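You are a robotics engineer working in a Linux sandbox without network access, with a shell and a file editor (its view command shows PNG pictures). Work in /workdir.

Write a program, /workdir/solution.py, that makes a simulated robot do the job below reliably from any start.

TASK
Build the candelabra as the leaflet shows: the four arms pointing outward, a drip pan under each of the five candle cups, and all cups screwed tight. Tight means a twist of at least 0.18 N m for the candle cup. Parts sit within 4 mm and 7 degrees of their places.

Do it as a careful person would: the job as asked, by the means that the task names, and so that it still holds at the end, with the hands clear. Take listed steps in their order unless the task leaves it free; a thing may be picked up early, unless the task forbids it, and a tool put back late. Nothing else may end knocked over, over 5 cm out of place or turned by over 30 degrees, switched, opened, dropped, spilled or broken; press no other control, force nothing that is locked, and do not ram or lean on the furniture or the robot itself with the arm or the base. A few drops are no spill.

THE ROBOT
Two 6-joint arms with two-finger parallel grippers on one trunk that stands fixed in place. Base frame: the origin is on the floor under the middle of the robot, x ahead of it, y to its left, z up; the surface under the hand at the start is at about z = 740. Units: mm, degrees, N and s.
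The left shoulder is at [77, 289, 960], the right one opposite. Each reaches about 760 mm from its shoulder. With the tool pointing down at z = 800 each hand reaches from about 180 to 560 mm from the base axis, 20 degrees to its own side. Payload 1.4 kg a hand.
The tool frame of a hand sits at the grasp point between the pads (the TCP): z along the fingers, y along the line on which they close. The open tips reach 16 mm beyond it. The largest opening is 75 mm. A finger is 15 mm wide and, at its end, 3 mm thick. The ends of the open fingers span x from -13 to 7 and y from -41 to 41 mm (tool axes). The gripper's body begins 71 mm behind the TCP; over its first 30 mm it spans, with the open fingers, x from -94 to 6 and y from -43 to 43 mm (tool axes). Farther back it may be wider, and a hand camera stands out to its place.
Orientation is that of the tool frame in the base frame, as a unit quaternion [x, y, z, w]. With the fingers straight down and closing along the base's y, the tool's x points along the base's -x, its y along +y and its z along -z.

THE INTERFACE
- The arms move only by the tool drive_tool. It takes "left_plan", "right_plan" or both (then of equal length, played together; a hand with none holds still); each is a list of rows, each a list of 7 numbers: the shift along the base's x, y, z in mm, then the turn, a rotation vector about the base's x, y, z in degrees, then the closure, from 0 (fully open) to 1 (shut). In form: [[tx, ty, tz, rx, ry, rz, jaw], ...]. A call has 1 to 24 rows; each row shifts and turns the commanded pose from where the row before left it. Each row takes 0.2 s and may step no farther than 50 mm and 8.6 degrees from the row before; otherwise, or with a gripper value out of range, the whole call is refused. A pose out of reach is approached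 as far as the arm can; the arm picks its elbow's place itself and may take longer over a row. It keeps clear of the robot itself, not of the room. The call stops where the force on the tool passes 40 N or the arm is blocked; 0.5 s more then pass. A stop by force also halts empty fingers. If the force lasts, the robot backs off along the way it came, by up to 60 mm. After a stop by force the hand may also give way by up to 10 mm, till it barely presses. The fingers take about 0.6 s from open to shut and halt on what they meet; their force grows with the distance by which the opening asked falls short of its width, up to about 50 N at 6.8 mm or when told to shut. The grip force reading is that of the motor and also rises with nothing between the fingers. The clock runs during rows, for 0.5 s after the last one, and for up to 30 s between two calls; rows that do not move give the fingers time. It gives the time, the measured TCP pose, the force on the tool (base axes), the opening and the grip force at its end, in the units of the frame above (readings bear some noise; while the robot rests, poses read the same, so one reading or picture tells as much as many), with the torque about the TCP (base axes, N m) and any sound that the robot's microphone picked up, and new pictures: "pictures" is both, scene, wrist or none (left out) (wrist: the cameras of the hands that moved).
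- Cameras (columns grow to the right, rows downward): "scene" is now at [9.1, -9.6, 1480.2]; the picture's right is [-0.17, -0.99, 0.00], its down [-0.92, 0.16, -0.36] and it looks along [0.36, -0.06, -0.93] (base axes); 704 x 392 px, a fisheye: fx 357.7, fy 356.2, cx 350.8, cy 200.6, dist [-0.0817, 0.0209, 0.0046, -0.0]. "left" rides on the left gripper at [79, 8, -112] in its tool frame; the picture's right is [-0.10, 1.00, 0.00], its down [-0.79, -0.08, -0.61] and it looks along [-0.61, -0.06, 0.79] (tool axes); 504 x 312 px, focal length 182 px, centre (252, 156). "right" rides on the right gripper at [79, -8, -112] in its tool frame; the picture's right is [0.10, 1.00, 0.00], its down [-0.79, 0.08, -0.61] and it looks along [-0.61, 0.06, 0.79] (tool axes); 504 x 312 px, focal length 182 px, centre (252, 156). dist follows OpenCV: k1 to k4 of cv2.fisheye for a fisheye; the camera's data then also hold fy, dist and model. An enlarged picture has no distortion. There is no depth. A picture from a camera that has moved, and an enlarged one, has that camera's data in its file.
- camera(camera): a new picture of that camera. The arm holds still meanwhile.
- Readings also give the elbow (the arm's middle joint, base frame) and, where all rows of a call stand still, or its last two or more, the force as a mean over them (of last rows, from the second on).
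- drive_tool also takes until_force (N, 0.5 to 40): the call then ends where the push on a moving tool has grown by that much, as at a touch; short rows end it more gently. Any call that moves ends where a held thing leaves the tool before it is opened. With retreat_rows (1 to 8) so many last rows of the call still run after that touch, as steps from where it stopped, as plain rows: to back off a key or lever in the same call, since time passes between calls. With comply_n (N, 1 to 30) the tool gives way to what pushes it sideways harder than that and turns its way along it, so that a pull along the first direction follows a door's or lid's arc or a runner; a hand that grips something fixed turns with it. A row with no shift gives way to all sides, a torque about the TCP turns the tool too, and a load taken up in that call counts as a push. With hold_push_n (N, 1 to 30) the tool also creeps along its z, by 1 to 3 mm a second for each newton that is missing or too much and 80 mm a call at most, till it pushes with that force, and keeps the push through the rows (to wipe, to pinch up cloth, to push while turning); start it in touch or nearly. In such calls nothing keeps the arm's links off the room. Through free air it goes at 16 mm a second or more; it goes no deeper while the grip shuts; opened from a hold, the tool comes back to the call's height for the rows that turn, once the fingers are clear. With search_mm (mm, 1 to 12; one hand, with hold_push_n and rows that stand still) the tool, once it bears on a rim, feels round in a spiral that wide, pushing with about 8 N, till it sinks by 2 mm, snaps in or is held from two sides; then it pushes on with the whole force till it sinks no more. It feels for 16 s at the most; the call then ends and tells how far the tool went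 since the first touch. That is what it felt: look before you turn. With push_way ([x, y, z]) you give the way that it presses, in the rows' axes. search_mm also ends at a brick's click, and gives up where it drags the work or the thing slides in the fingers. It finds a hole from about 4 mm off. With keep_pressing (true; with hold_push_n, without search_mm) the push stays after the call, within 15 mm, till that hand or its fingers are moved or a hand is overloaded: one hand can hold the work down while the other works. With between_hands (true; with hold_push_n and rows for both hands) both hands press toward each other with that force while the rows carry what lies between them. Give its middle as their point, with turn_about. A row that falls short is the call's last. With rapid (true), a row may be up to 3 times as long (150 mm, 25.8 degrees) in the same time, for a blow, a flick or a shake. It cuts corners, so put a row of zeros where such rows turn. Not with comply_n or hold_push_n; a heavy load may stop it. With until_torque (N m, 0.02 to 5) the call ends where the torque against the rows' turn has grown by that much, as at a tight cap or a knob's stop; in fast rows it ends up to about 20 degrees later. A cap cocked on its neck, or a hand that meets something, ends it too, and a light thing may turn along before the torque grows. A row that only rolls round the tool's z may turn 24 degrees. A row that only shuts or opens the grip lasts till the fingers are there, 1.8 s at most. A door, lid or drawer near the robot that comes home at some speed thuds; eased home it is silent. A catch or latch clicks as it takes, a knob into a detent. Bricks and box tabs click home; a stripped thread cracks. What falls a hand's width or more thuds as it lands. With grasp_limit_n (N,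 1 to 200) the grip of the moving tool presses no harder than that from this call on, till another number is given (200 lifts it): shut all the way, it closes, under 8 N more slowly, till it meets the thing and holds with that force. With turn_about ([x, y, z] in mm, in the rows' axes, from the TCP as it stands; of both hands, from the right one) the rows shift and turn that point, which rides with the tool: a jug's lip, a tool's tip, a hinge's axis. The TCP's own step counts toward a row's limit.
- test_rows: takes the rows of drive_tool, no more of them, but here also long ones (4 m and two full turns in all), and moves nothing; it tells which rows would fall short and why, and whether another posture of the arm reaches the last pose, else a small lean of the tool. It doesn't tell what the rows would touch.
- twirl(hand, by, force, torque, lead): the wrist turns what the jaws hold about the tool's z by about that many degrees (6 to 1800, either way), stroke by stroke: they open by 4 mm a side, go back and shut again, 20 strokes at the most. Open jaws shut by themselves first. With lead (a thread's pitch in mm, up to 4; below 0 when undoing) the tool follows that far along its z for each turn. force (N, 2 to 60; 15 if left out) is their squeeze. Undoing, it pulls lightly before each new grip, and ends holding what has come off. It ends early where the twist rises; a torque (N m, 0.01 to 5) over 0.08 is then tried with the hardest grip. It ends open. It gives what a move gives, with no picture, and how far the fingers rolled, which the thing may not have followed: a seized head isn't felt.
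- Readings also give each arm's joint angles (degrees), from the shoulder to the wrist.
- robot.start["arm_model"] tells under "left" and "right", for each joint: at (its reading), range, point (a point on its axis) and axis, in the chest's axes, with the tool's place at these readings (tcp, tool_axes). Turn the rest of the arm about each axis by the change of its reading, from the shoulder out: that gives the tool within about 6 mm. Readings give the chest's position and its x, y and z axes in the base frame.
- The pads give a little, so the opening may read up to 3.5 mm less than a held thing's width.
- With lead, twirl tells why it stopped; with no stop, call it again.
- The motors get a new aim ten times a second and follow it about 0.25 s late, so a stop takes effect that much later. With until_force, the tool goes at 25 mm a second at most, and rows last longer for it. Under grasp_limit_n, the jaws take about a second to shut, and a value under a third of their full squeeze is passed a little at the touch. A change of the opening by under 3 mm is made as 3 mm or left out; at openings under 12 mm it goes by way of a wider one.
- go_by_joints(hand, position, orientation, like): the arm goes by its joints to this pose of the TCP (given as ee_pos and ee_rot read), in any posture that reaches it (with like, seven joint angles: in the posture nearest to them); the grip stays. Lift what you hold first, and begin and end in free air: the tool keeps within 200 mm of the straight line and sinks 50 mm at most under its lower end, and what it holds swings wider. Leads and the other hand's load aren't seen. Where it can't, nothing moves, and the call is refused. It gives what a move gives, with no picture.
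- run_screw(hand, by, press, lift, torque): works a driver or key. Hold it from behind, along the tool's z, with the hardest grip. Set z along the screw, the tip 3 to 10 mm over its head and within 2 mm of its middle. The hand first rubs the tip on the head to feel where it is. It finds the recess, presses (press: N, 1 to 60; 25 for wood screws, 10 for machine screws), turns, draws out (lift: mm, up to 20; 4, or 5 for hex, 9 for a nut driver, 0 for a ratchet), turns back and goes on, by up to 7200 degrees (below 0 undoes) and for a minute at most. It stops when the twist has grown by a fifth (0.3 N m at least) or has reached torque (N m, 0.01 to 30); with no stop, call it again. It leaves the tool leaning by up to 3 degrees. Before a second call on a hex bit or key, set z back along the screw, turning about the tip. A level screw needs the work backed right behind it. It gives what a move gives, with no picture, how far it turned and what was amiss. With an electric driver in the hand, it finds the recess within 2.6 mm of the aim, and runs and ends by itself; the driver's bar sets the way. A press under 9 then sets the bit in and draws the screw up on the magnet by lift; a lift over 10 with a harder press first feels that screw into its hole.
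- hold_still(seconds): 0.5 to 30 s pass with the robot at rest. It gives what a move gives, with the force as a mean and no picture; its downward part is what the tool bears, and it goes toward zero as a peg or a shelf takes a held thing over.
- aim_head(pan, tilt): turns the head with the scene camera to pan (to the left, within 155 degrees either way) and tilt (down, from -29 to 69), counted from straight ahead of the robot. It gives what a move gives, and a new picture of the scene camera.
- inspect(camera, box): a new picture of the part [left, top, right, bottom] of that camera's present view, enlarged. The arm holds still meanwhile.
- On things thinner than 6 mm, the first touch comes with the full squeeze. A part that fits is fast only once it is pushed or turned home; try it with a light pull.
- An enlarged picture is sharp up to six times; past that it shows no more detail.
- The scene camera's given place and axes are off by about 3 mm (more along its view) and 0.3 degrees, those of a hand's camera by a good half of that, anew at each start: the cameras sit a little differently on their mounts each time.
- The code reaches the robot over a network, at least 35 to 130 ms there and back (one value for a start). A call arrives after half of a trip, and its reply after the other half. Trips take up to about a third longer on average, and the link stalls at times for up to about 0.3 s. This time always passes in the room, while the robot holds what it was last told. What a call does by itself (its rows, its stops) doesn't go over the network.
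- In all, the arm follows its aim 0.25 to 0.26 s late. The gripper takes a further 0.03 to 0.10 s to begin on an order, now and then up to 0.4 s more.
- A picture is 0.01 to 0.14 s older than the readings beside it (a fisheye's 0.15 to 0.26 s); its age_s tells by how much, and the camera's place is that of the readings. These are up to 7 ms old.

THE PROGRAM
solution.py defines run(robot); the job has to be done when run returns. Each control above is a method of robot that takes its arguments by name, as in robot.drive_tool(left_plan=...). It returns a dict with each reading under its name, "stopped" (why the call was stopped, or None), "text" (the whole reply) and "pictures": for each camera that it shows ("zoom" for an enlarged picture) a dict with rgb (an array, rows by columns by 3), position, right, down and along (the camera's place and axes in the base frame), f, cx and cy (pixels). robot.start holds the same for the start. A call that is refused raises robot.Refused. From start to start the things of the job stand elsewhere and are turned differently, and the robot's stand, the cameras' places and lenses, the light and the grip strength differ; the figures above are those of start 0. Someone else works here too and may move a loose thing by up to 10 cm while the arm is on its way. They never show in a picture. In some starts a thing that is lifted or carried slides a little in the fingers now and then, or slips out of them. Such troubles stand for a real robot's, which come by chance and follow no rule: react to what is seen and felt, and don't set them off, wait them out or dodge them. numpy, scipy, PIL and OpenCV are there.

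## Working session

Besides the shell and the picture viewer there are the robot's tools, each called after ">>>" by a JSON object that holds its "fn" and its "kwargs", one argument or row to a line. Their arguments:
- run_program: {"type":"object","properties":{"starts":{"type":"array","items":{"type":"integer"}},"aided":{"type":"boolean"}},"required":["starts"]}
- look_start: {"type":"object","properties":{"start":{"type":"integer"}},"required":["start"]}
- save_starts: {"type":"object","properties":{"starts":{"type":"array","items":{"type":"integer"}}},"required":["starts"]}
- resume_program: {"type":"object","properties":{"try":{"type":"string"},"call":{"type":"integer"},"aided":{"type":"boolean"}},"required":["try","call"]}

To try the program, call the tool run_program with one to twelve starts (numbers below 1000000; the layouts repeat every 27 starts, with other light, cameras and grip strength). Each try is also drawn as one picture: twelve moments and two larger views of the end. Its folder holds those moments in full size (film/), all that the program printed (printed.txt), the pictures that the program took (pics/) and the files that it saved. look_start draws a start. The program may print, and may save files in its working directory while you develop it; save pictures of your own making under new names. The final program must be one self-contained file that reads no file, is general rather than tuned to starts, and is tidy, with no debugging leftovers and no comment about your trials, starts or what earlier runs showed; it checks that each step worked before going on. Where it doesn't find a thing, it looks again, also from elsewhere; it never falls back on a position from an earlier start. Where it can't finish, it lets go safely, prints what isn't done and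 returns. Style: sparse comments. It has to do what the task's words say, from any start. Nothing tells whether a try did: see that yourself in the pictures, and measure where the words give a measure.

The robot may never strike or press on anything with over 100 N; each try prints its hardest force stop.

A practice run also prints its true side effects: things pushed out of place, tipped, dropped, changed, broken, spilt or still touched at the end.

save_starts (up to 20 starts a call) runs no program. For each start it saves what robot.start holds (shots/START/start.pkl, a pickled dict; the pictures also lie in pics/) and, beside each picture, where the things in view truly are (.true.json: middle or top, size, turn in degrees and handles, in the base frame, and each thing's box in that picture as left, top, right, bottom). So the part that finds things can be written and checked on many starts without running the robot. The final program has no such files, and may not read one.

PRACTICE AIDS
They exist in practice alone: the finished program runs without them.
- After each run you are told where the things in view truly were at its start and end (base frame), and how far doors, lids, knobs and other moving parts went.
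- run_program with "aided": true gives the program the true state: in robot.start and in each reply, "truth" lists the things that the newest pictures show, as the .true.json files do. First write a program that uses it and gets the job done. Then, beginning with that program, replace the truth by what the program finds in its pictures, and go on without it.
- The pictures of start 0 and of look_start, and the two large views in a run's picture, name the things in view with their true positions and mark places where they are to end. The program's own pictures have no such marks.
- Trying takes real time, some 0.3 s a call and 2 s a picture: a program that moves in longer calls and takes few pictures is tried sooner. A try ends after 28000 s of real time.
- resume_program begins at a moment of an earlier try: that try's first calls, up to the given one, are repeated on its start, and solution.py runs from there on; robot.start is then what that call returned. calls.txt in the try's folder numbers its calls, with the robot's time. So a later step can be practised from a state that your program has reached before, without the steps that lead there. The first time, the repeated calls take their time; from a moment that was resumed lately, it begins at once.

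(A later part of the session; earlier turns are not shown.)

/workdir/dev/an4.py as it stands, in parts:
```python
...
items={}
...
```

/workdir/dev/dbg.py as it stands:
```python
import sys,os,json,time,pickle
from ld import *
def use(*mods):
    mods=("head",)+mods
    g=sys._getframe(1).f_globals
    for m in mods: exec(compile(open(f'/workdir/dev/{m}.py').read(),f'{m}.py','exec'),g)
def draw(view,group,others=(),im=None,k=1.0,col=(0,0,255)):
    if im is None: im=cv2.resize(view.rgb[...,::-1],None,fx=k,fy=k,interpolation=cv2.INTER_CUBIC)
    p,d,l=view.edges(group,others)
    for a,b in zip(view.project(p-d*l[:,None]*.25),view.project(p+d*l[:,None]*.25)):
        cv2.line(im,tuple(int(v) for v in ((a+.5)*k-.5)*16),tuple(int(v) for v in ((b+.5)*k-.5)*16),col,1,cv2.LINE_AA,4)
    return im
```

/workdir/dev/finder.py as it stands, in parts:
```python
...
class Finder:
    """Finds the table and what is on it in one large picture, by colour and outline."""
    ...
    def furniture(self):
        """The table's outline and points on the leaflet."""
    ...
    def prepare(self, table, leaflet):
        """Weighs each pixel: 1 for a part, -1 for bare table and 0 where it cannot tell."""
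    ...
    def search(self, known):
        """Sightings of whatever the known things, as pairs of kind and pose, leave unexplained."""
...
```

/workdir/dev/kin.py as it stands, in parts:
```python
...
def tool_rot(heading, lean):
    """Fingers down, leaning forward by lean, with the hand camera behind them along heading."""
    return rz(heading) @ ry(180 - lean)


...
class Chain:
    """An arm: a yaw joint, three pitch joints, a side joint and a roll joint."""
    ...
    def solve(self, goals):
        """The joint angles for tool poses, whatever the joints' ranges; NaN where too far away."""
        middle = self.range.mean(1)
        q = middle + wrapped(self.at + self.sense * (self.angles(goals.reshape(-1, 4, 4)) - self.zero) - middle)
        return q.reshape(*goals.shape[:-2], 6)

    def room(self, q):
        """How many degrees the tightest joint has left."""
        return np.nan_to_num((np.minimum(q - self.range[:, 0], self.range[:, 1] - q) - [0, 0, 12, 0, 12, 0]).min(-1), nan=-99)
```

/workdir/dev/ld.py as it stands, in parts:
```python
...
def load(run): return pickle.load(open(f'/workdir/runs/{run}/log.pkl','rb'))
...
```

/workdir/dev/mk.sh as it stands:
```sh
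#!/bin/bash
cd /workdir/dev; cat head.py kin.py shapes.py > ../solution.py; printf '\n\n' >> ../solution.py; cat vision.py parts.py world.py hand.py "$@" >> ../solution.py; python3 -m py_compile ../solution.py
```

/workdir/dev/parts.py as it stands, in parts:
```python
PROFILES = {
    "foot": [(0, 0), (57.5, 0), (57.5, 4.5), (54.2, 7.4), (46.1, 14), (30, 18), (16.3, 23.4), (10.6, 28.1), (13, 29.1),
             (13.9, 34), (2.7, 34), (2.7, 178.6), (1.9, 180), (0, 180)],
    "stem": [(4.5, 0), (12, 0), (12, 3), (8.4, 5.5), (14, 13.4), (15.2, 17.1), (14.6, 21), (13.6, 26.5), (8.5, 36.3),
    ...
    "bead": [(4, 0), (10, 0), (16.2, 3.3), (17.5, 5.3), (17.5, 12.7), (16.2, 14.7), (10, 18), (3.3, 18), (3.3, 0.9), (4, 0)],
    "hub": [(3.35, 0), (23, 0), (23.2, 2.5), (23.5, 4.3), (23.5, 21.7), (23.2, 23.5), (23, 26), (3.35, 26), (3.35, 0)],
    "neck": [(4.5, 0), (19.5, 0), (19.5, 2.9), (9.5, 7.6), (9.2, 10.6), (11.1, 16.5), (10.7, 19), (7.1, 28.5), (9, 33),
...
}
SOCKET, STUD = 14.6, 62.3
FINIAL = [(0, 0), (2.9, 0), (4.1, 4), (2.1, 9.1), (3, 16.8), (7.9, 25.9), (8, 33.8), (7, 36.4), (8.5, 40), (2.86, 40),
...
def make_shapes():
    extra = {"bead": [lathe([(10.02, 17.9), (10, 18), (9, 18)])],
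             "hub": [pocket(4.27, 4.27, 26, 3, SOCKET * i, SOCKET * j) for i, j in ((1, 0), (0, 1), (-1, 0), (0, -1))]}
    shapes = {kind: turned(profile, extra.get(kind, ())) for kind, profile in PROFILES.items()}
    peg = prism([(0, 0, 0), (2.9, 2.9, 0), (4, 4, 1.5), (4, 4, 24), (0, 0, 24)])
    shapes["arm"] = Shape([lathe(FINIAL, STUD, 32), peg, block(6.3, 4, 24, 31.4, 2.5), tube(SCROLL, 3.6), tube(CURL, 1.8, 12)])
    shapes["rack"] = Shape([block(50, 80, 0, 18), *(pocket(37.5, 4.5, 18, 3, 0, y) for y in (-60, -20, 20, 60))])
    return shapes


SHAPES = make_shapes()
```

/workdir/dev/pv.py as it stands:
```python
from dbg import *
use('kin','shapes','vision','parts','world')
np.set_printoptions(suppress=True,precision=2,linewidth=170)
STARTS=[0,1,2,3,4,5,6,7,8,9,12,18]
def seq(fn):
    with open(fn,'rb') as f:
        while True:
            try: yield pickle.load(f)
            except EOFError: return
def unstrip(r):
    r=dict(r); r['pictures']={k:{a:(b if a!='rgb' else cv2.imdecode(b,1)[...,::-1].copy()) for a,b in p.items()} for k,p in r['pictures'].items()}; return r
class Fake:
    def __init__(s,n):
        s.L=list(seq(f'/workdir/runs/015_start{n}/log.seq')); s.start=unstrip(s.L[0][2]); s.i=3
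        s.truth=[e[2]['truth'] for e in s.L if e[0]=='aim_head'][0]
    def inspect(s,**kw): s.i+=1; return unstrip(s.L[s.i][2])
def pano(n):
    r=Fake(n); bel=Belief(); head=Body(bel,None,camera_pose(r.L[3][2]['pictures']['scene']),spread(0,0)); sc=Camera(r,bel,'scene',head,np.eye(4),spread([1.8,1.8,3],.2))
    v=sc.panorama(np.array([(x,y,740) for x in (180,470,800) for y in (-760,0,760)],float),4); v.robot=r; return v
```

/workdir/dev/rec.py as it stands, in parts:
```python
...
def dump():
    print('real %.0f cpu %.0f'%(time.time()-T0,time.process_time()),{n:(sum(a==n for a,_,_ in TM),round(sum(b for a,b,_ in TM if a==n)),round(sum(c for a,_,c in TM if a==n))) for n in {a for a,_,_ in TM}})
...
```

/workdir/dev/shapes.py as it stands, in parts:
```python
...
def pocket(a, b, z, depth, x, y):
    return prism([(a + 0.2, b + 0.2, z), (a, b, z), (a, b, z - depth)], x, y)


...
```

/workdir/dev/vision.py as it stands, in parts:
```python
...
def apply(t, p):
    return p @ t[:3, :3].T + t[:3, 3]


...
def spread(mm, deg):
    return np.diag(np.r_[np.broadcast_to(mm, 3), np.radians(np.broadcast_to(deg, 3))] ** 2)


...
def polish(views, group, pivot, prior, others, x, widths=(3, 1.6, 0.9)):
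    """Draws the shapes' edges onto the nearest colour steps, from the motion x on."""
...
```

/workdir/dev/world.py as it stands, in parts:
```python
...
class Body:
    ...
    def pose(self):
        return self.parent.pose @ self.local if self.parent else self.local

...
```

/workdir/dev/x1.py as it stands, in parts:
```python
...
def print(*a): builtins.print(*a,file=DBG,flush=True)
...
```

View /tmp/a.png

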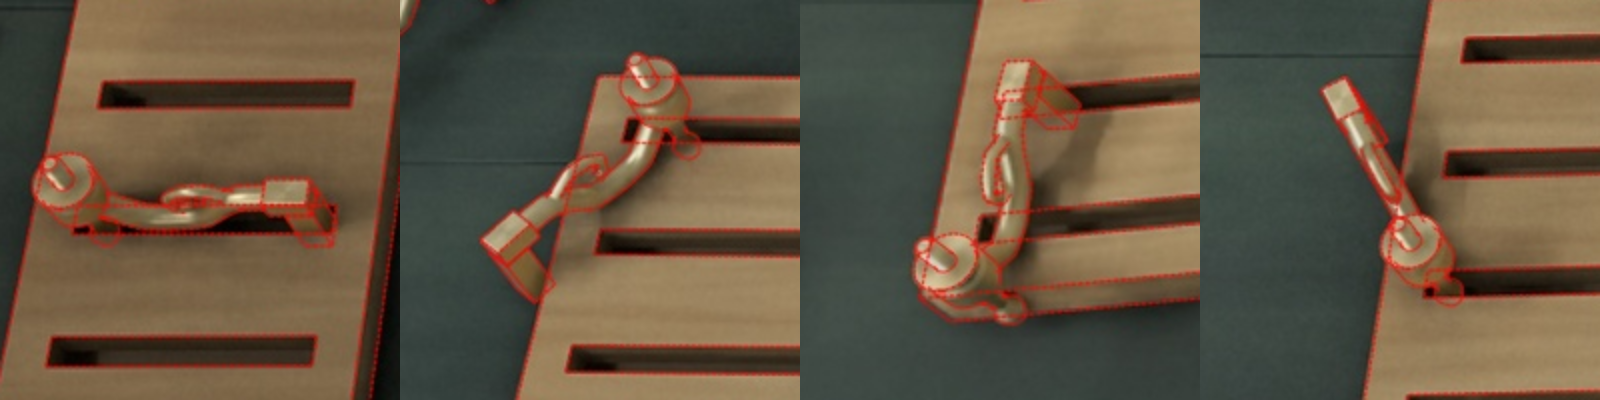

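```bash
cd /workdir/dev; cat > t2.py <<'E'
from pv import *
use('finder')
R={}; A={}
for n in STARTS:
    v=pano(n); F=Finder(v); table,leaf=F.furniture(); F.prepare(table,leaf); S=F.search([])
    A[n]=[(s.kind,s.pose) for s in S]
    for s in S:
        if s.pose[2,2]<.99: continue
        sh=SHAPES[s.kind]; c=apply(s.pose,sh.middle)
        f=polish([v],[(sh,s.pose)],c,spread(40,[.2,.2,3]),[],np.zeros(6),(1.6,1.2,.9,.9))
        d=c-v.at[:3,3]; R.setdefault(s.kind,[]).append(-f.x[:3]@d/(d@d)*100)
pickle.dump(A,open('sight.pkl','wb'))
for k,a in R.items(): print(k,len(a),'true size vs model %+.2f%% +- %.2f'%(np.median(a),np.std(a)/len(a)**.5))
E
python3 t2.py; cat dims0.py | cut -c1-220; cat an4.py | cut -c1-200
```

```text
rack 12 true size vs model -0.12% +- 0.08
foot 12 true size vs model +0.69% +- 0.16
arm 47 true size vs model +0.14% +- 0.07
pan 60 true size vs model +0.33% +- 0.06
hub 12 true size vs model -1.34% +- 0.13
neck 12 true size vs model -0.34% +- 0.15
bead 12 true size vs model -0.26% +- 0.15
cup 60 true size vs model +0.02% +- 0.06
stem 12 true size vs model -0.16% +- 0.11
DIMS = {
 'foot': [(0,0),(57.5,0),(57.5,4),(54,7),(45,12),(30,18),(16,23),(11,27),(13,29),(13,32),(3,32),(3,178.8),(2,180),(0,180)],
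 'stem': [(4.5,0),(11.8,0),(11.8,3),(8.8,6.5),(13,12),(15,17.5),(14.6,21),(13.3,25.5),(8.2,36),(7.8,38),(10,41.5),(10,45),(3.5,45),(3.5,1),(4.5,0)],
 'bead': [(4.5,0),(9.5,0),(15.5,3),(17.4,5.5),(17.4,12.5),(15.5,15),(9.5,18),(3.5,18),(3.5,1),(4.5,0)],
 'hub': [(3.5,0),(22.5,0),(22.5,3),(23,4),(23,22),(22.5,23),(22.5,26),(3.5,26),(3.5,0)],
 'neck': [(4.5,0),(19.3,0),(19.3,3),(10,7.5),(9,11),(10.8,17),(10.3,19.5),(6.8,29),(8.6,33),(8.6,36),(3.5,36),(3.5,1),(4.5,0)],
 'pan': [(4.5,0),(13,0),(23.5,4),(24,13),(22.3,13),(21.5,5),(12,4),(3.5,4),(3.5,1),(4.5,0)],
 'cup': [(0,10),(3,10),(3,1),(4,0),(9,0),(9,3),(8,5.5),(12.8,13.5),(12.8,29),(14,30.5),(14,33),(10.5,33),(10,16),(0,16)],
 'socket': [(4.5,15)],
 'finial': [(0,0),(2.6,0),(4,3.5),(2.2,9),(2.8,16.5),(8,24.5),(8,33.5),(7.2,36),(8.5,40),(3,40),(3,51),(2,52),(0,52)],
 'reach': [(62,0)],
 'peg': [(3,0),(4,1.5),(4,24),(4,31)],
 'head': [(-3.5,9)],
 'tube': [(9,27.5),(16,27.5),(22,22),(30,16),(38,13.5),(47,16),(56,24)],
 'curl': [(19,26.5),(26,31),(33,31.5),(38,27),(37,22),(33,21)],
 'radii': [(3.5,1.8)],
 'rack': [(45,80),(18,0),(35,5),(40,0)],
}
def build(name,D):
    if name=='hub':
        a,c=D['socket'][0]
        return turned(D['hub'],[pocket(a,a,D['hub'][-2][1],3,c*i,c*j) for i,j in ((1,0),(0,1),(-1,0),(0,-1))])
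    if name=='arm':
        pg=D['peg']; h0,h1=D['head'][0]
        return Shape([lathe(D['finial'],D['reach'][0][0],32),prism([(0,0,0)]+[(a,a,z) for a,z in pg[:3]]+[(0,0,pg[2][1])]),block((h1-h0)/2,pg[3][0],pg[2][1],pg[3][1],(h0+h1)/2),tube(D['tube'],D['radii'][0][0]),tube(D['cu
    if name=='rack':
        (a,b),(h,_),(c,d),(s,_)=D['rack']
        return Shape([block(a,b,0,h)]+[pocket(c,d,h,3,0,s*(k-1.5)) for k in range(4)])
    return turned(D[name],extra=[lathe([(D[name][6][0]+.02,17.9),D[name][6],(D[name][6][0]-1,18)])] if name=='bead' else ())
from dbg import *
import copy
from scipy.spatial import cKDTree
use('kin')
src=open('shapes.py').read().replace("    i = np.repeat(np.arange(len(a)), count)","    count=CNT.setdefault((rings.shape,len(ORD)),count) if FREEZE[0] else count; ORD.append(0)\n    i = np.repeat(np.
CNT={};ORD=[];FREEZE=[1]; exec(src); use('dims0','vision')
if os.path.exists('dims.json'): DIMS.update(json.load(open('dims.json')))
def mk(n,D): ORD.clear(); return build(n,D)
def dark(p,view):
    if not hasattr(view,'m'):
        t=view.tones; view.m=cv2.erode(((t[...,0]<85)&(np.abs(t[...,1])<9)&(np.abs(t[...,2])<6)).astype(np.uint8),np.ones((7,7),np.uint8))
        view.m=cv2.dilate(cv2.morphologyEx(view.m,cv2.MORPH_OPEN,np.ones((9,9),np.uint8)),np.ones((5,5),np.uint8))
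    u=view.project(p).round().astype(int); return view.m[u[:,1],u[:,0]]>0
V=lambda z,b=None:View(z['rgb'],camera_pose(z),z['f'],z['cx'],z['cy'],b)
def armpose(x,y,yaw): return pose(rz(yaw),[x,y,740])@pose(np.eye(3),[-33.3,0,0])
P=lambda x,y,a=0:pose(rz(a),[x,y,740]); A=armpose(369,349,91)
Z=[p for p in pics('008_start0') if p['zoom']]
items={}
for i,n,T in [(0,'arm',A),(1,'arm',A),(2,'arm',A),(3,'arm',A),(4,'rack',P(400,220,90)),(5,'rack',P(400,220,90)),(7,'hub',P(615,312,19)),(8,'hub',P(615,312,19)),(9,'foot',P(499,8)),(10,'foot',P(499,8))
    items.setdefault(n,[]).append([V(Z[i]),T,spread(6,3)])
LOG=load('007_start0'); Z=[p for p in pics('007_start0') if p['zoom']]; Z.pop(3)
def tool(p,h):
    i=p['call']
    while h+'_ee_rot' not in LOG[i][2]: i-=1
    return pose(Rot.from_quat(LOG[i][2][h+'_ee_rot']).as_matrix(),LOG[i][2][h+'_ee_pos'])
for k,(n,T) in enumerate([('stem',P(501,292)),('bead',P(353,26)),('neck',P(321,112)),('hub',P(615,312,19)),('arm',armpose(292,217,-91)),('cup',P(415,114)),('pan',P(333,-146))]):
    h='right' if n=='pan' else 'left'; G=inv(tool(Z[4*k],h))@T
    for j in range(4):
        items.setdefault(n,[]).append([V(Z[4*k+j],dark if j else None),tool(Z[4*k+j],h)@G,spread(6,3)])
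tr={'foot':[P(499,8)],'hub':[P(615,312,19)],'rack':[P(400,220,90)],'arm':[A],'stem':[P(501,292)],'pan':[P(538,-139)]}
Z=[p for p in pics('003_start0') if p['zoom']] if 0 else []
for f,ns in (('003',['foot','pan']),('006',['hub','stem','arm'])):
    z=json.load(open(f'../runs/003_start0/pics/{f}_zoom.json')); z['rgb']=cv2.imread(f'../runs/003_start0/pics/{f}_zoom.png')[...,::-1].copy()
    for n in ns: items[n].append([V(z),tr[n][0],spread([4,4,2],.5)])
z=json.load(open(f'../runs/004_start9/pics/004_zoom.json')); z['rgb']=cv2.imread(f'../runs/004_start9/pics/004_zoom.png')[...,::-1].copy()
items['rack'].append([V(z),P(398,310,88),spread([10,10,2],[.5,.5,3])])
FIX={'foot':[('foot',-1,1),('foot',-2,1)],'stem':[('stem',-3,1),('stem',-4,1)],'bead':[('bead',-3,1),('bead',-4,1)],'hub':[('hub',-2,1),('hub',-3,1)],'neck':[('neck',-3,1),('neck',-4,1)],'pan':[('pan'
KEYS={'hub':['hub','socket'],'arm':['finial','reach','peg','head','tube','curl','radii']}
def bundle(n,iters=14):
    D={k:[list(map(float,v)) for v in DIMS[k]] for k in KEYS.get(n,[n])}
    idx=[]
    for k in D:
        m=len(D[k]); closed=D[k][0]==D[k][-1] and m>3
        for i in range(m-closed):
            for c in range(2):
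                if D[k][i][c]==0 or (k,i,c) in FIX[n] or (k,i-m,c) in FIX[n]: continue
                tie=[(k,i,c)]+([(k,m-1,c)] if closed and i==0 else [])
                if idx and i and k not in('tube','curl','rack') and D[k][i][c]==D[k][i-1][c] and (c==1 or D[k][i][c]<4.1):
                    for t in idx:
                        if (k,i-1,c) in t: t+=tie
                    continue
                idx.append(tie)
    th=np.zeros(len(idx))
    def make(th):
        E=copy.deepcopy(D)
        for t,v in zip(idx,th):
            for k,i,c in t: E[k][i][c]+=v
        return E
    CNT.clear(); S=mk(n,D); its=items[n]; rng=np.random.default_rng(0)
    for it in its:
        v,T,pr=it; c=apply(T,S.middle)
        fs=[]
        for k in range(12):
            T2=shifted(rng.multivariate_normal(np.zeros(6),pr)*(k>0),c)@T; f=locate([v],[(S,T2)],c,pr); fs.append((f.quality,k,f.move@T2))
        it[1]=max(fs)[2]
    for rep in range(iters):
        CNT.clear(); S=mk(n,make(th)); dP=np.stack([(mk(n,make(th+e*.01)).p-S.p)/.01 for e in np.eye(len(th))],2); tree=cKDTree(S.p)
        N=len(th)+6*len(its); Hs=np.zeros((N,N)); g=np.zeros(N); sig=max(.8,4*.8**rep); qs=[]
        for k,(v,T,pr) in enumerate(its):
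            p,d,l=v.edges([(S,T)]); ii=tree.query(apply(inv(T),p))[1]; u,nn,w=v.normals(p,d,l); c=apply(T,S.middle)
            Jp=np.einsum('ni,nij->nj',nn,v.flow(p,c)); J=np.zeros((len(p),N)); J[:,len(th)+6*k:len(th)+6*k+6]=Jp
            J[:,:len(th)]=np.einsum('ni,nik->nk',Jp[:,:3]@T[:3,:3],dP[ii])
            off,cl=v.steps(u,nn,10); near=cl*np.exp(-.5*(off/sig)**2); tot=near.sum(1); W=w*tot/(tot+.25)/sig**2
            Hs+=J.T@(J*W[:,None]); g+=J.T@(W*(near*off).sum(1)/(tot+1e-9)); sl=slice(len(th)+6*k,len(th)+6*k+6); Hs[sl,sl]+=np.linalg.inv(pr)
            qs.append(w@(cl*np.exp(-.5*(off/1.1)**2)).max(1)/w.sum())
        lam=.05 if n=='rack' else 1.5
        Hs[:len(th),:len(th)]+=np.eye(len(th))*lam; g[:len(th)]-=th*lam
        dx=np.linalg.solve(Hs,g)*1.3; th+=dx[:len(th)]
        for k,it in enumerate(its): it[1]=shifted(dx[len(th)+6*k:len(th)+6*k+6],apply(it[1],S.middle))@it[1]
    E=make(th); print(n,np.round(qs,2))
    for k in E: E[k]=np.round(E[k],2).tolist(); print('  ',k,E[k])
    DIMS.update(E); CNT.clear(); S=mk(n,E)
    out=[]
    for v,T,pr in its:
        u=v.project(apply(T,S.cloud)); u=np.clip(u,0,v.size); c=(u.min(0)+u.max(0))/2; k=300/np.ptp(u,axis=0).max()
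        im=draw(v,[(S,T)],k=k); out.append(cv2.getRectSubPix(im,(320,320),tuple(map(float,c*k))))
    return out
if __name__=='__main__':
    out=[]
    for n in sys.argv[1:]: out+=bundle(n,25)
    json.dump(DIMS,open('dims_new.json','w')); mont(out,'/tmp/a.png',5)
```

```bash
cd /workdir/dev; python3 - <<'E'
s=open('parts.py').read()
s=s.replace('''(0, 0), (57.5, 0), (57.5, 4.5), (54.2, 7.4), (46.1, 14)''','''(0, 0), (57.9, 0), (57.9, 4.5), (54.5, 7.4), (46.4, 14)''').replace("(2.7, 34), (2.7, 178.6), (1.9, 180)","(2.82, 34), (2.82, 178.6), (1.95, 180)")
s=s.replace("[(3.35, 0), (23, 0), (23.2, 2.5), (23.5, 4.3), (23.5, 21.7), (23.2, 23.5), (23, 26), (3.35, 26), (3.35, 0)]","[(3.3, 0), (22.7, 0), (22.9, 2.5), (23.15, 4.3), (23.15, 21.7), (22.9, 23.5), (22.7, 26), (3.3, 26), (3.3, 0)]")
s=s.replace("SOCKET, STUD = 14.6","SOCKET, STUD = 14.4").replace("pocket(4.27, 4.27,","pocket(4.22, 4.22,")
open('parts.py','w').write(s)
E
cat > t3.py <<'E'
from pv import *
s=pickle.load(open(f'/workdir/shots/0/start.pkl','rb'))
c=Chain(s['arm_model']['left'],np.array(s['chest position']))
for z in (940,912):
  for d in (300,340,380,420,450,480,510,540,570):
    print(z,d,[int(5*(c.room(c.solve(np.array([pose(tool_rot(h,l),[60+d,300,z]) for h in range(-180,180,5)])))>4).sum()) for l in (0,5,10,15,20,25,30,35)])
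best=[]
for sx in (345,430):
  for h in (-30,-45,-60):
    print(sx,h,[(z,l,int(c.room(c.solve(pose(tool_rot(h,l),[sx-50,255,z]))))) for z in (960,990) for l in (35,45,55)])
E
python3 t3.py
```

```text
940 300 [245, 235, 235, 225, 215, 215, 205, 195]
940 340 [245, 235, 235, 225, 225, 215, 205, 205]
940 380 [245, 235, 235, 225, 225, 215, 205, 195]
940 420 [170, 235, 235, 215, 205, 195, 185, 185]
940 450 [70, 150, 190, 185, 175, 175, 175, 175]
940 480 [0, 0, 0, 135, 145, 155, 155, 155]
940 510 [0, 0, 0, 0, 95, 125, 135, 145]
940 540 [0, 0, 0, 0, 0, 65, 105, 115]
940 570 [0, 0, 0, 0, 0, 0, 35, 75]
912 300 [245, 235, 235, 225, 215, 215, 205, 195]
912 340 [245, 235, 235, 225, 225, 215, 205, 205]
912 380 [245, 235, 235, 225, 225, 215, 205, 205]
912 420 [235, 235, 235, 225, 225, 215, 205, 195]
912 450 [140, 235, 235, 225, 205, 195, 185, 185]
912 480 [50, 50, 175, 175, 175, 175, 175, 175]
912 510 [0, 0, 0, 95, 135, 145, 155, 155]
912 540 [0, 0, 0, 0, 0, 95, 115, 135]
912 570 [0, 0, 0, 0, 0, 0, 65, 95]
345 -30 [(960, 35, 28), (960, 45, 20), (960, 55, 12), (990, 35, 35), (990, 45, 27), (990, 55, 19)]
345 -45 [(960, 35, 31), (960, 45, 24), (960, 55, 17), (990, 35, 34), (990, 45, 31), (990, 55, 24)]
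345 -60 [(960, 35, 33), (960, 45, 30), (960, 55, 23), (990, 35, 27), (990, 45, 30), (990, 55, 23)]
430 -30 [(960, 35, 42), (960, 45, 32), (960, 55, 22), (990, 35, 45), (990, 45, 38), (990, 55, 28)]
430 -45 [(960, 35, 45), (960, 45, 37), (960, 55, 28), (990, 35, 39), (990, 45, 43), (990, 55, 34)]
430 -60 [(960, 35, 37), (960, 45, 35), (960, 55, 25), (990, 35, 30), (990, 45, 35), (990, 55, 25)]
```

```bash
cd /workdir/dev; ls -la . old; cat mk.sh; cat head.py kin.py shapes.py
```

```text
.:
total 260
drwxr-xr-x 3 agent agent  4096 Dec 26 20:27 .
drwxr-xr-x 8 agent agent  4096 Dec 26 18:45 ..
-rw-r--r-- 1 agent agent   368 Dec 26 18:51 F.npy
-rw-r--r-- 1 agent agent  2733 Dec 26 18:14 an1.py
-rw-r--r-- 1 agent agent  1263 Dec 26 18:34 an2.py
-rw-r--r-- 1 agent agent  1109 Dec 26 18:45 an3.py
-rw-r--r-- 1 agent agent  6097 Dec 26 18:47 an4.py
-rw-r--r-- 1 agent agent  1341 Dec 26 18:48 an5.py
-rw-r--r-- 1 agent agent  2804 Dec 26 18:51 an6.py
-rw-r--r-- 1 agent agent  1058 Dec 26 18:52 an7.py
-rw-r--r-- 1 agent agent  2257 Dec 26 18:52 an8.py
-rw-r--r-- 1 agent agent  1092 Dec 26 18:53 an9.py
-rw-r--r-- 1 agent agent  3315 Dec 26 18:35 base.py
-rw-r--r-- 1 agent agent 10696 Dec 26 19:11 bench.py
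-rw-r--r-- 1 agent agent   623 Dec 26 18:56 dbg.py
-rw-r--r-- 1 agent agent  1951 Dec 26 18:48 dims.json
-rw-r--r-- 1 agent agent  2003 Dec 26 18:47 dims0.py
-rw-r--r-- 1 agent agent  1951 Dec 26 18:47 dims_new.json
-rw-r--r-- 1 agent agent  1099 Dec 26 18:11 e1.py
-rw-r--r-- 1 agent agent  1705 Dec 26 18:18 e2.py
-rw-r--r-- 1 agent agent  1601 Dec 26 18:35 e3.py
-rw-r--r-- 1 agent agent  9983 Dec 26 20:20 finder.py
-rw-r--r-- 1 agent agent  6922 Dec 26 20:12 hand.py
-rw-r--r-- 1 agent agent   244 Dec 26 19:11 head.py
-rw-r--r-- 1 agent agent  3990 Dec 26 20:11 kin.py
-rw-r--r-- 1 agent agent   440 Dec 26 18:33 ld.py
-rwxr-xr-x 1 agent agent   210 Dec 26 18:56 mk.sh
drwxr-xr-x 2 agent agent  4096 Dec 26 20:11 old
-rw-r--r-- 1 agent agent  2827 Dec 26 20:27 parts.py
-rw-r--r-- 1 agent agent  1025 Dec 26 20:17 pv.py
-rw-r--r-- 1 agent agent  2171 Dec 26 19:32 rec.py
-rw-r--r-- 1 agent agent  4953 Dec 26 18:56 shapes.py
-rw-r--r-- 1 agent agent 39595 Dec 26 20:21 sight.pkl
-rw-r--r-- 1 agent agent  1206 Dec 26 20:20 t.py
-rw-r--r-- 1 agent agent   611 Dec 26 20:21 t2.py
-rw-r--r-- 1 agent agent   535 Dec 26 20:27 t3.py
-rw-r--r-- 1 agent agent  8594 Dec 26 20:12 vision.py
-rw-r--r-- 1 agent agent  5807 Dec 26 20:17 world.py
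-rw-r--r-- 1 agent agent  4675 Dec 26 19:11 x1.py
-rw-r--r-- 1 agent agent   831 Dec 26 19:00 x2.py
-rw-r--r-- 1 agent agent   690 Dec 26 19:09 x3.py
-rw-r--r-- 1 agent agent  1696 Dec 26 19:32 x4.py
-rw-r--r-- 1 agent agent  1590 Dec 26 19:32 x5.py
-rw-r--r-- 1 agent agent  2359 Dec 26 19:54 x6.py
-rw-r--r-- 1 agent agent   880 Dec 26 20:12 x7.py

old:
total 64
drwxr-xr-x 2 agent agent  4096 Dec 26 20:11 .
drwxr-xr-x 3 agent agent  4096 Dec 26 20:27 ..
-rw-r--r-- 1 agent agent 10696 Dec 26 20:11 bench.py
-rw-r--r-- 1 agent agent  7632 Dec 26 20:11 hand.py
-rw-r--r-- 1 agent agent  2400 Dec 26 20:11 kin.py
-rw-r--r-- 1 agent agent  2821 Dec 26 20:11 parts.py
-rw-r--r-- 1 agent agent  4953 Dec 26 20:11 shapes.py
-rw-r--r-- 1 agent agent  8513 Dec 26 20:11 vision.py
-rw-r--r-- 1 agent agent  4197 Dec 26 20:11 world.py
#!/bin/bash
cd /workdir/dev; cat head.py kin.py shapes.py > ../solution.py; printf '\n\n' >> ../solution.py; cat vision.py parts.py world.py hand.py "$@" >> ../solution.py; python3 -m py_compile ../solution.py
import itertools
from collections import namedtuple

import cv2
import numpy as np
from scipy import ndimage
from scipy.linalg import block_diag
from scipy.spatial import ConvexHull, cKDTree
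from scipy.spatial.transform import Rotation as Rot

UP = np.array([0.0, 0.0, 1.0])
JOINTS = [0, 1, 3, 4, 5, 6]


def rot(v):
    """Rotation matrix of a rotation vector in radians."""
    a = float(np.sqrt(v[0] * v[0] + v[1] * v[1] + v[2] * v[2]))
    if a < 1e-12:
        return np.eye(3)
    x, y, z = v[0] / a, v[1] / a, v[2] / a
    k = np.array([[0, -z, y], [z, 0, -x], [-y, x, 0]])
    return np.eye(3) + np.sin(a) * k + (1 - np.cos(a)) * k @ k


def rotvec(m):
    return Rot.from_matrix(m).as_rotvec()


def rz(deg):
    return rot([0, 0, np.radians(deg)])


def ry(deg):
    return rot([0, np.radians(deg), 0])


def pose(r, p):
    t = np.eye(4)
    t[:3, :3] = r
    t[:3, 3] = p
    return t


def inv(t):
    return pose(t[:3, :3].T, -t[:3, :3].T @ t[:3, 3])


def tool_rot(heading, lean):
    """Fingers down, leaning forward by lean, with the hand camera behind them along heading."""
    return rz(heading) @ ry(180 - lean)


def bearing(v):
    return np.degrees(np.arctan2(v[..., 1], v[..., 0]))


def wrapped(deg):
    return (deg + 180) % 360 - 180


class Chain:
    """An arm: a yaw joint, three pitch joints, a side joint and a roll joint."""

    def __init__(self, model, chest):
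        self.at = np.array(model["at"])[JOINTS]
        self.range = np.array(model["range"])[JOINTS]
        self.point = np.array(model["point"])[JOINTS] + chest
        axis = np.array(model["axis"])[JOINTS]
        self.axis = axis / np.linalg.norm(axis, axis=1, keepdims=True)
        u, _, vt = np.linalg.svd(np.array(model["tool_axes"]).T)
        self.tool = pose(u @ vt, np.array(model["tcp"]) + chest)
        wrist = self.point[5] + self.axis[5] * (self.axis[5] @ (self.point[4] - self.point[5]))
        self.wrist = (wrist - self.tool[:3, 3]) @ self.tool[:3, :3]
        out = np.cross(self.axis[1], UP)
        self.links = np.diff((np.vstack([self.point[:4], wrist]) @ (out + 1j * UP)))
        self.sense = np.sign([self.axis[0, 2], 1, 1, 1, np.cross(self.axis[4], self.tool[:3, 2]) @ self.axis[1],
                              self.axis[5] @ self.tool[:3, 2]])
        self.zero = self.angles(self.tool[None])[0]

    def forward(self, q):
        r, p = np.eye(3), np.zeros(3)
        points, axes = [], []
        for a, c, d in zip(self.axis, self.point, np.radians(q - self.at)):
            points.append(r @ c + p)
            axes.append(r @ a)
            s = rot(a * d)
            p = p + r @ (c - s @ c)
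            r = r @ s
        return pose(r, p) @ self.tool, np.array(points), np.array(axes)

    def angles(self, goals):
        wrist = goals[:, :3, 3] + goals[:, :3, :3] @ self.wrist - self.point[0]
        yaw = np.arctan2(wrist[:, 1], wrist[:, 0])
        out = np.stack([np.cos(yaw), np.sin(yaw), 0 * yaw], 1)
        side, z = np.cross(UP, out), goals[:, :3, 2]
        plane = out + 1j * UP
        way = (z * plane).sum(1)
        reach = (wrist * plane).sum(1) - self.links[0] - abs(self.links[3]) * way / (abs(way) + 1e-9)
        a, b, c = abs(self.links[1]), abs(self.links[2]), abs(reach)
        with np.errstate(invalid="ignore"):
            upper = np.angle(reach) + np.arccos((a * a + c * c - b * b) / (2 * a * c))
            bend = np.pi - np.arccos((a * a + b * b - c * c) / (2 * a * b))
        hinge = np.cross(side, z)
        roll = np.arctan2((hinge * goals[:, :3, 1]).sum(1), -(hinge * goals[:, :3, 0]).sum(1))
        return np.degrees(np.stack([yaw, -upper, bend, upper - bend - np.angle(way), np.arcsin((z * side).sum(1)), roll], 1))

    def solve(self, goals):
        """The joint angles for tool poses, whatever the joints' ranges; NaN where too far away."""
        middle = self.range.mean(1)
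        q = middle + wrapped(self.at + self.sense * (self.angles(goals.reshape(-1, 4, 4)) - self.zero) - middle)
        return q.reshape(*goals.shape[:-2], 6)

    def room(self, q):
        """How many degrees the tightest joint has left."""
        return np.nan_to_num((np.minimum(q - self.range[:, 0], self.range[:, 1] - q) - [0, 0, 12, 0, 12, 0]).min(-1), nan=-99)


def lathe(profile, x=0.0, sides=48):
    a = np.arange(sides) * 2 * np.pi / sides
    r, z = np.array(profile, float).T[:, :, None]
    return np.stack([x + r * np.cos(a), r * np.sin(a), z + 0 * a], -1)


def prism(levels, x=0.0, y=0.0):
    """Rectangular rings, each given as (half length, half width, z)."""
    corners = [(1, 1), (-1, 1), (-1, -1), (1, -1)]
    return np.array([[(x + i * a, y + j * b, z) for i, j in corners] for a, b, z in levels], float)


def block(a, b, z0, z1, x=0.0):
    return prism([(0, 0, z0), (a, b, z0), (a, b, z1), (0, 0, z1)], x)


def pocket(a, b, z, depth, x, y):
    return prism([(a + 0.2, b + 0.2, z), (a, b, z), (a, b, z - depth)], x, y)


def tube(path, radius, sides=16):
    p = np.array([(x, 0, z) for x, z in path], float)
    t = np.gradient(p, axis=0)
    side = np.cross([0, 1, 0], t / np.linalg.norm(t, axis=1, keepdims=True))
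    a = (np.arange(sides) * 2 * np.pi / sides)[None, :, None]
    return p[:, None] + radius * (np.cos(a) * side[:, None] + np.sin(a) * np.array([0, 1, 0]))


def mesh_edges(rings, crease):
    """Samples along a swept mesh's edges: place, direction, both face normals, sharpness, length."""
    after = np.roll(rings, -1, 1)
    normal = np.cross(after[1:] - rings[:-1], rings[1:] - after[:-1])
    normal /= np.linalg.norm(normal, axis=2, keepdims=True) + 1e-12
    a = np.vstack([rings[1:-1].reshape(-1, 3), rings[:-1].reshape(-1, 3)])
    b = np.vstack([after[1:-1].reshape(-1, 3), rings[1:].reshape(-1, 3)])
    n0 = np.vstack([normal[:-1].reshape(-1, 3), np.roll(normal, 1, 1).reshape(-1, 3)])
    n1 = np.vstack([normal[1:].reshape(-1, 3), normal.reshape(-1, 3)])
    length = np.linalg.norm(b - a, axis=1)
    count = np.where(length > 0.3, np.maximum(1, np.round(length / 2)), 0).astype(int)
    i = np.repeat(np.arange(len(a)), count)
    t = (np.arange(len(i)) - np.repeat(np.cumsum(count) - count, count) + 0.5) / count[i]
    sharp = (n0 * n1).sum(1) < np.cos(np.radians(crease))
    return a[i] + t[:, None] * (b - a)[i], (b - a)[i] / length[i, None], n0[i], n1[i], sharp[i], length[i] / count[i]


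class Shape:
    """A part's surface, with a map of its inside: by radius and height, or as half its thickness."""

    CELL = 0.25

    def __init__(self, meshes, profile=None, crease=48):
        self.meshes, self.round = meshes, profile is not None
        parts = [mesh_edges(m, crease) for m in meshes]
        self.p, self.d, self.n0, self.n1, self.sharp, self.length = map(np.concatenate, zip(*parts))
        corners = np.vstack([m.reshape(-1, 3) for m in meshes])
        self.low, self.high = corners.min(0), corners.max(0)
        self.middle = (self.low + self.high) / 2
        self.radius = np.linalg.norm(corners - self.middle, axis=1).max()
        self.cloud = self.p[np.unique(np.round(self.p / 4), axis=0, return_index=True)[1]]
        self.origin = self.low[[0, 2]] - 1
        self.half = np.zeros(((self.high - self.low)[[0, 2]] / self.CELL + 9).astype(int), np.float32)
        if self.round:
            self.paint(np.array(profile), np.inf)
        else:
            for m in meshes:
                quads = np.stack([m[:-1], m[1:], np.roll(m[1:], 1, 1), np.roll(m[:-1], 1, 1)], 2)
                for q in quads.reshape(-1, 4, 3):
                    self.paint(q[:, [0, 2]], np.abs(q[:, 1]).mean() - 0.6)
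        self.half = ndimage.minimum_filter(self.half, 5)

    def paint(self, outline, value):
        mask = np.zeros(self.half.shape, np.uint8)
        cv2.fillPoly(mask, [np.round((outline - self.origin) / self.CELL).astype(np.int32)[:, ::-1]], 1)
        self.half[(mask > 0) & (self.half < value)] = value

    def contains(self, p):
        across = np.hypot(p[..., 0], p[..., 1]) if self.round else p[..., 0]
        i = np.clip(((across - self.origin[0]) / self.CELL + 0.5).astype(int), 0, self.half.shape[0] - 1)
        k = np.clip(((p[..., 2] - self.origin[1]) / self.CELL + 0.5).astype(int), 0, self.half.shape[1] - 1)
        return np.abs(p[..., 1]) < self.half[i, k]

    def hides(self, p, eye):
        """Which of the points cannot be seen from the eye, all in the part's own axes."""
        ray = eye - p
        ray /= np.linalg.norm(ray, axis=1, keepdims=True)
        with np.errstate(divide="ignore", invalid="ignore"):
            a, b = (self.low - p) / ray, (self.high - p) / ray
        near, far = np.maximum(np.fmin(a, b).max(1), 0), np.fmax(a, b).min(1)
        hidden = far > near
        if hidden.any():
            steps = np.linspace(0, 1, int(np.clip((far - near)[hidden].max() / 1.2, 4, 70)))
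            t = near[hidden, None] + (far - near)[hidden, None] * steps
            hidden[hidden] = self.contains(p[hidden, None] + t[..., None] * ray[hidden, None]).any(1)
        return hidden


def turned(profile, extra=(), crease=48):
    inside = profile if profile[0][0] else [(-2, profile[0][1]), *profile, (-2, profile[-1][1])]
    return Shape([lathe(profile), *extra], inside, crease)
```

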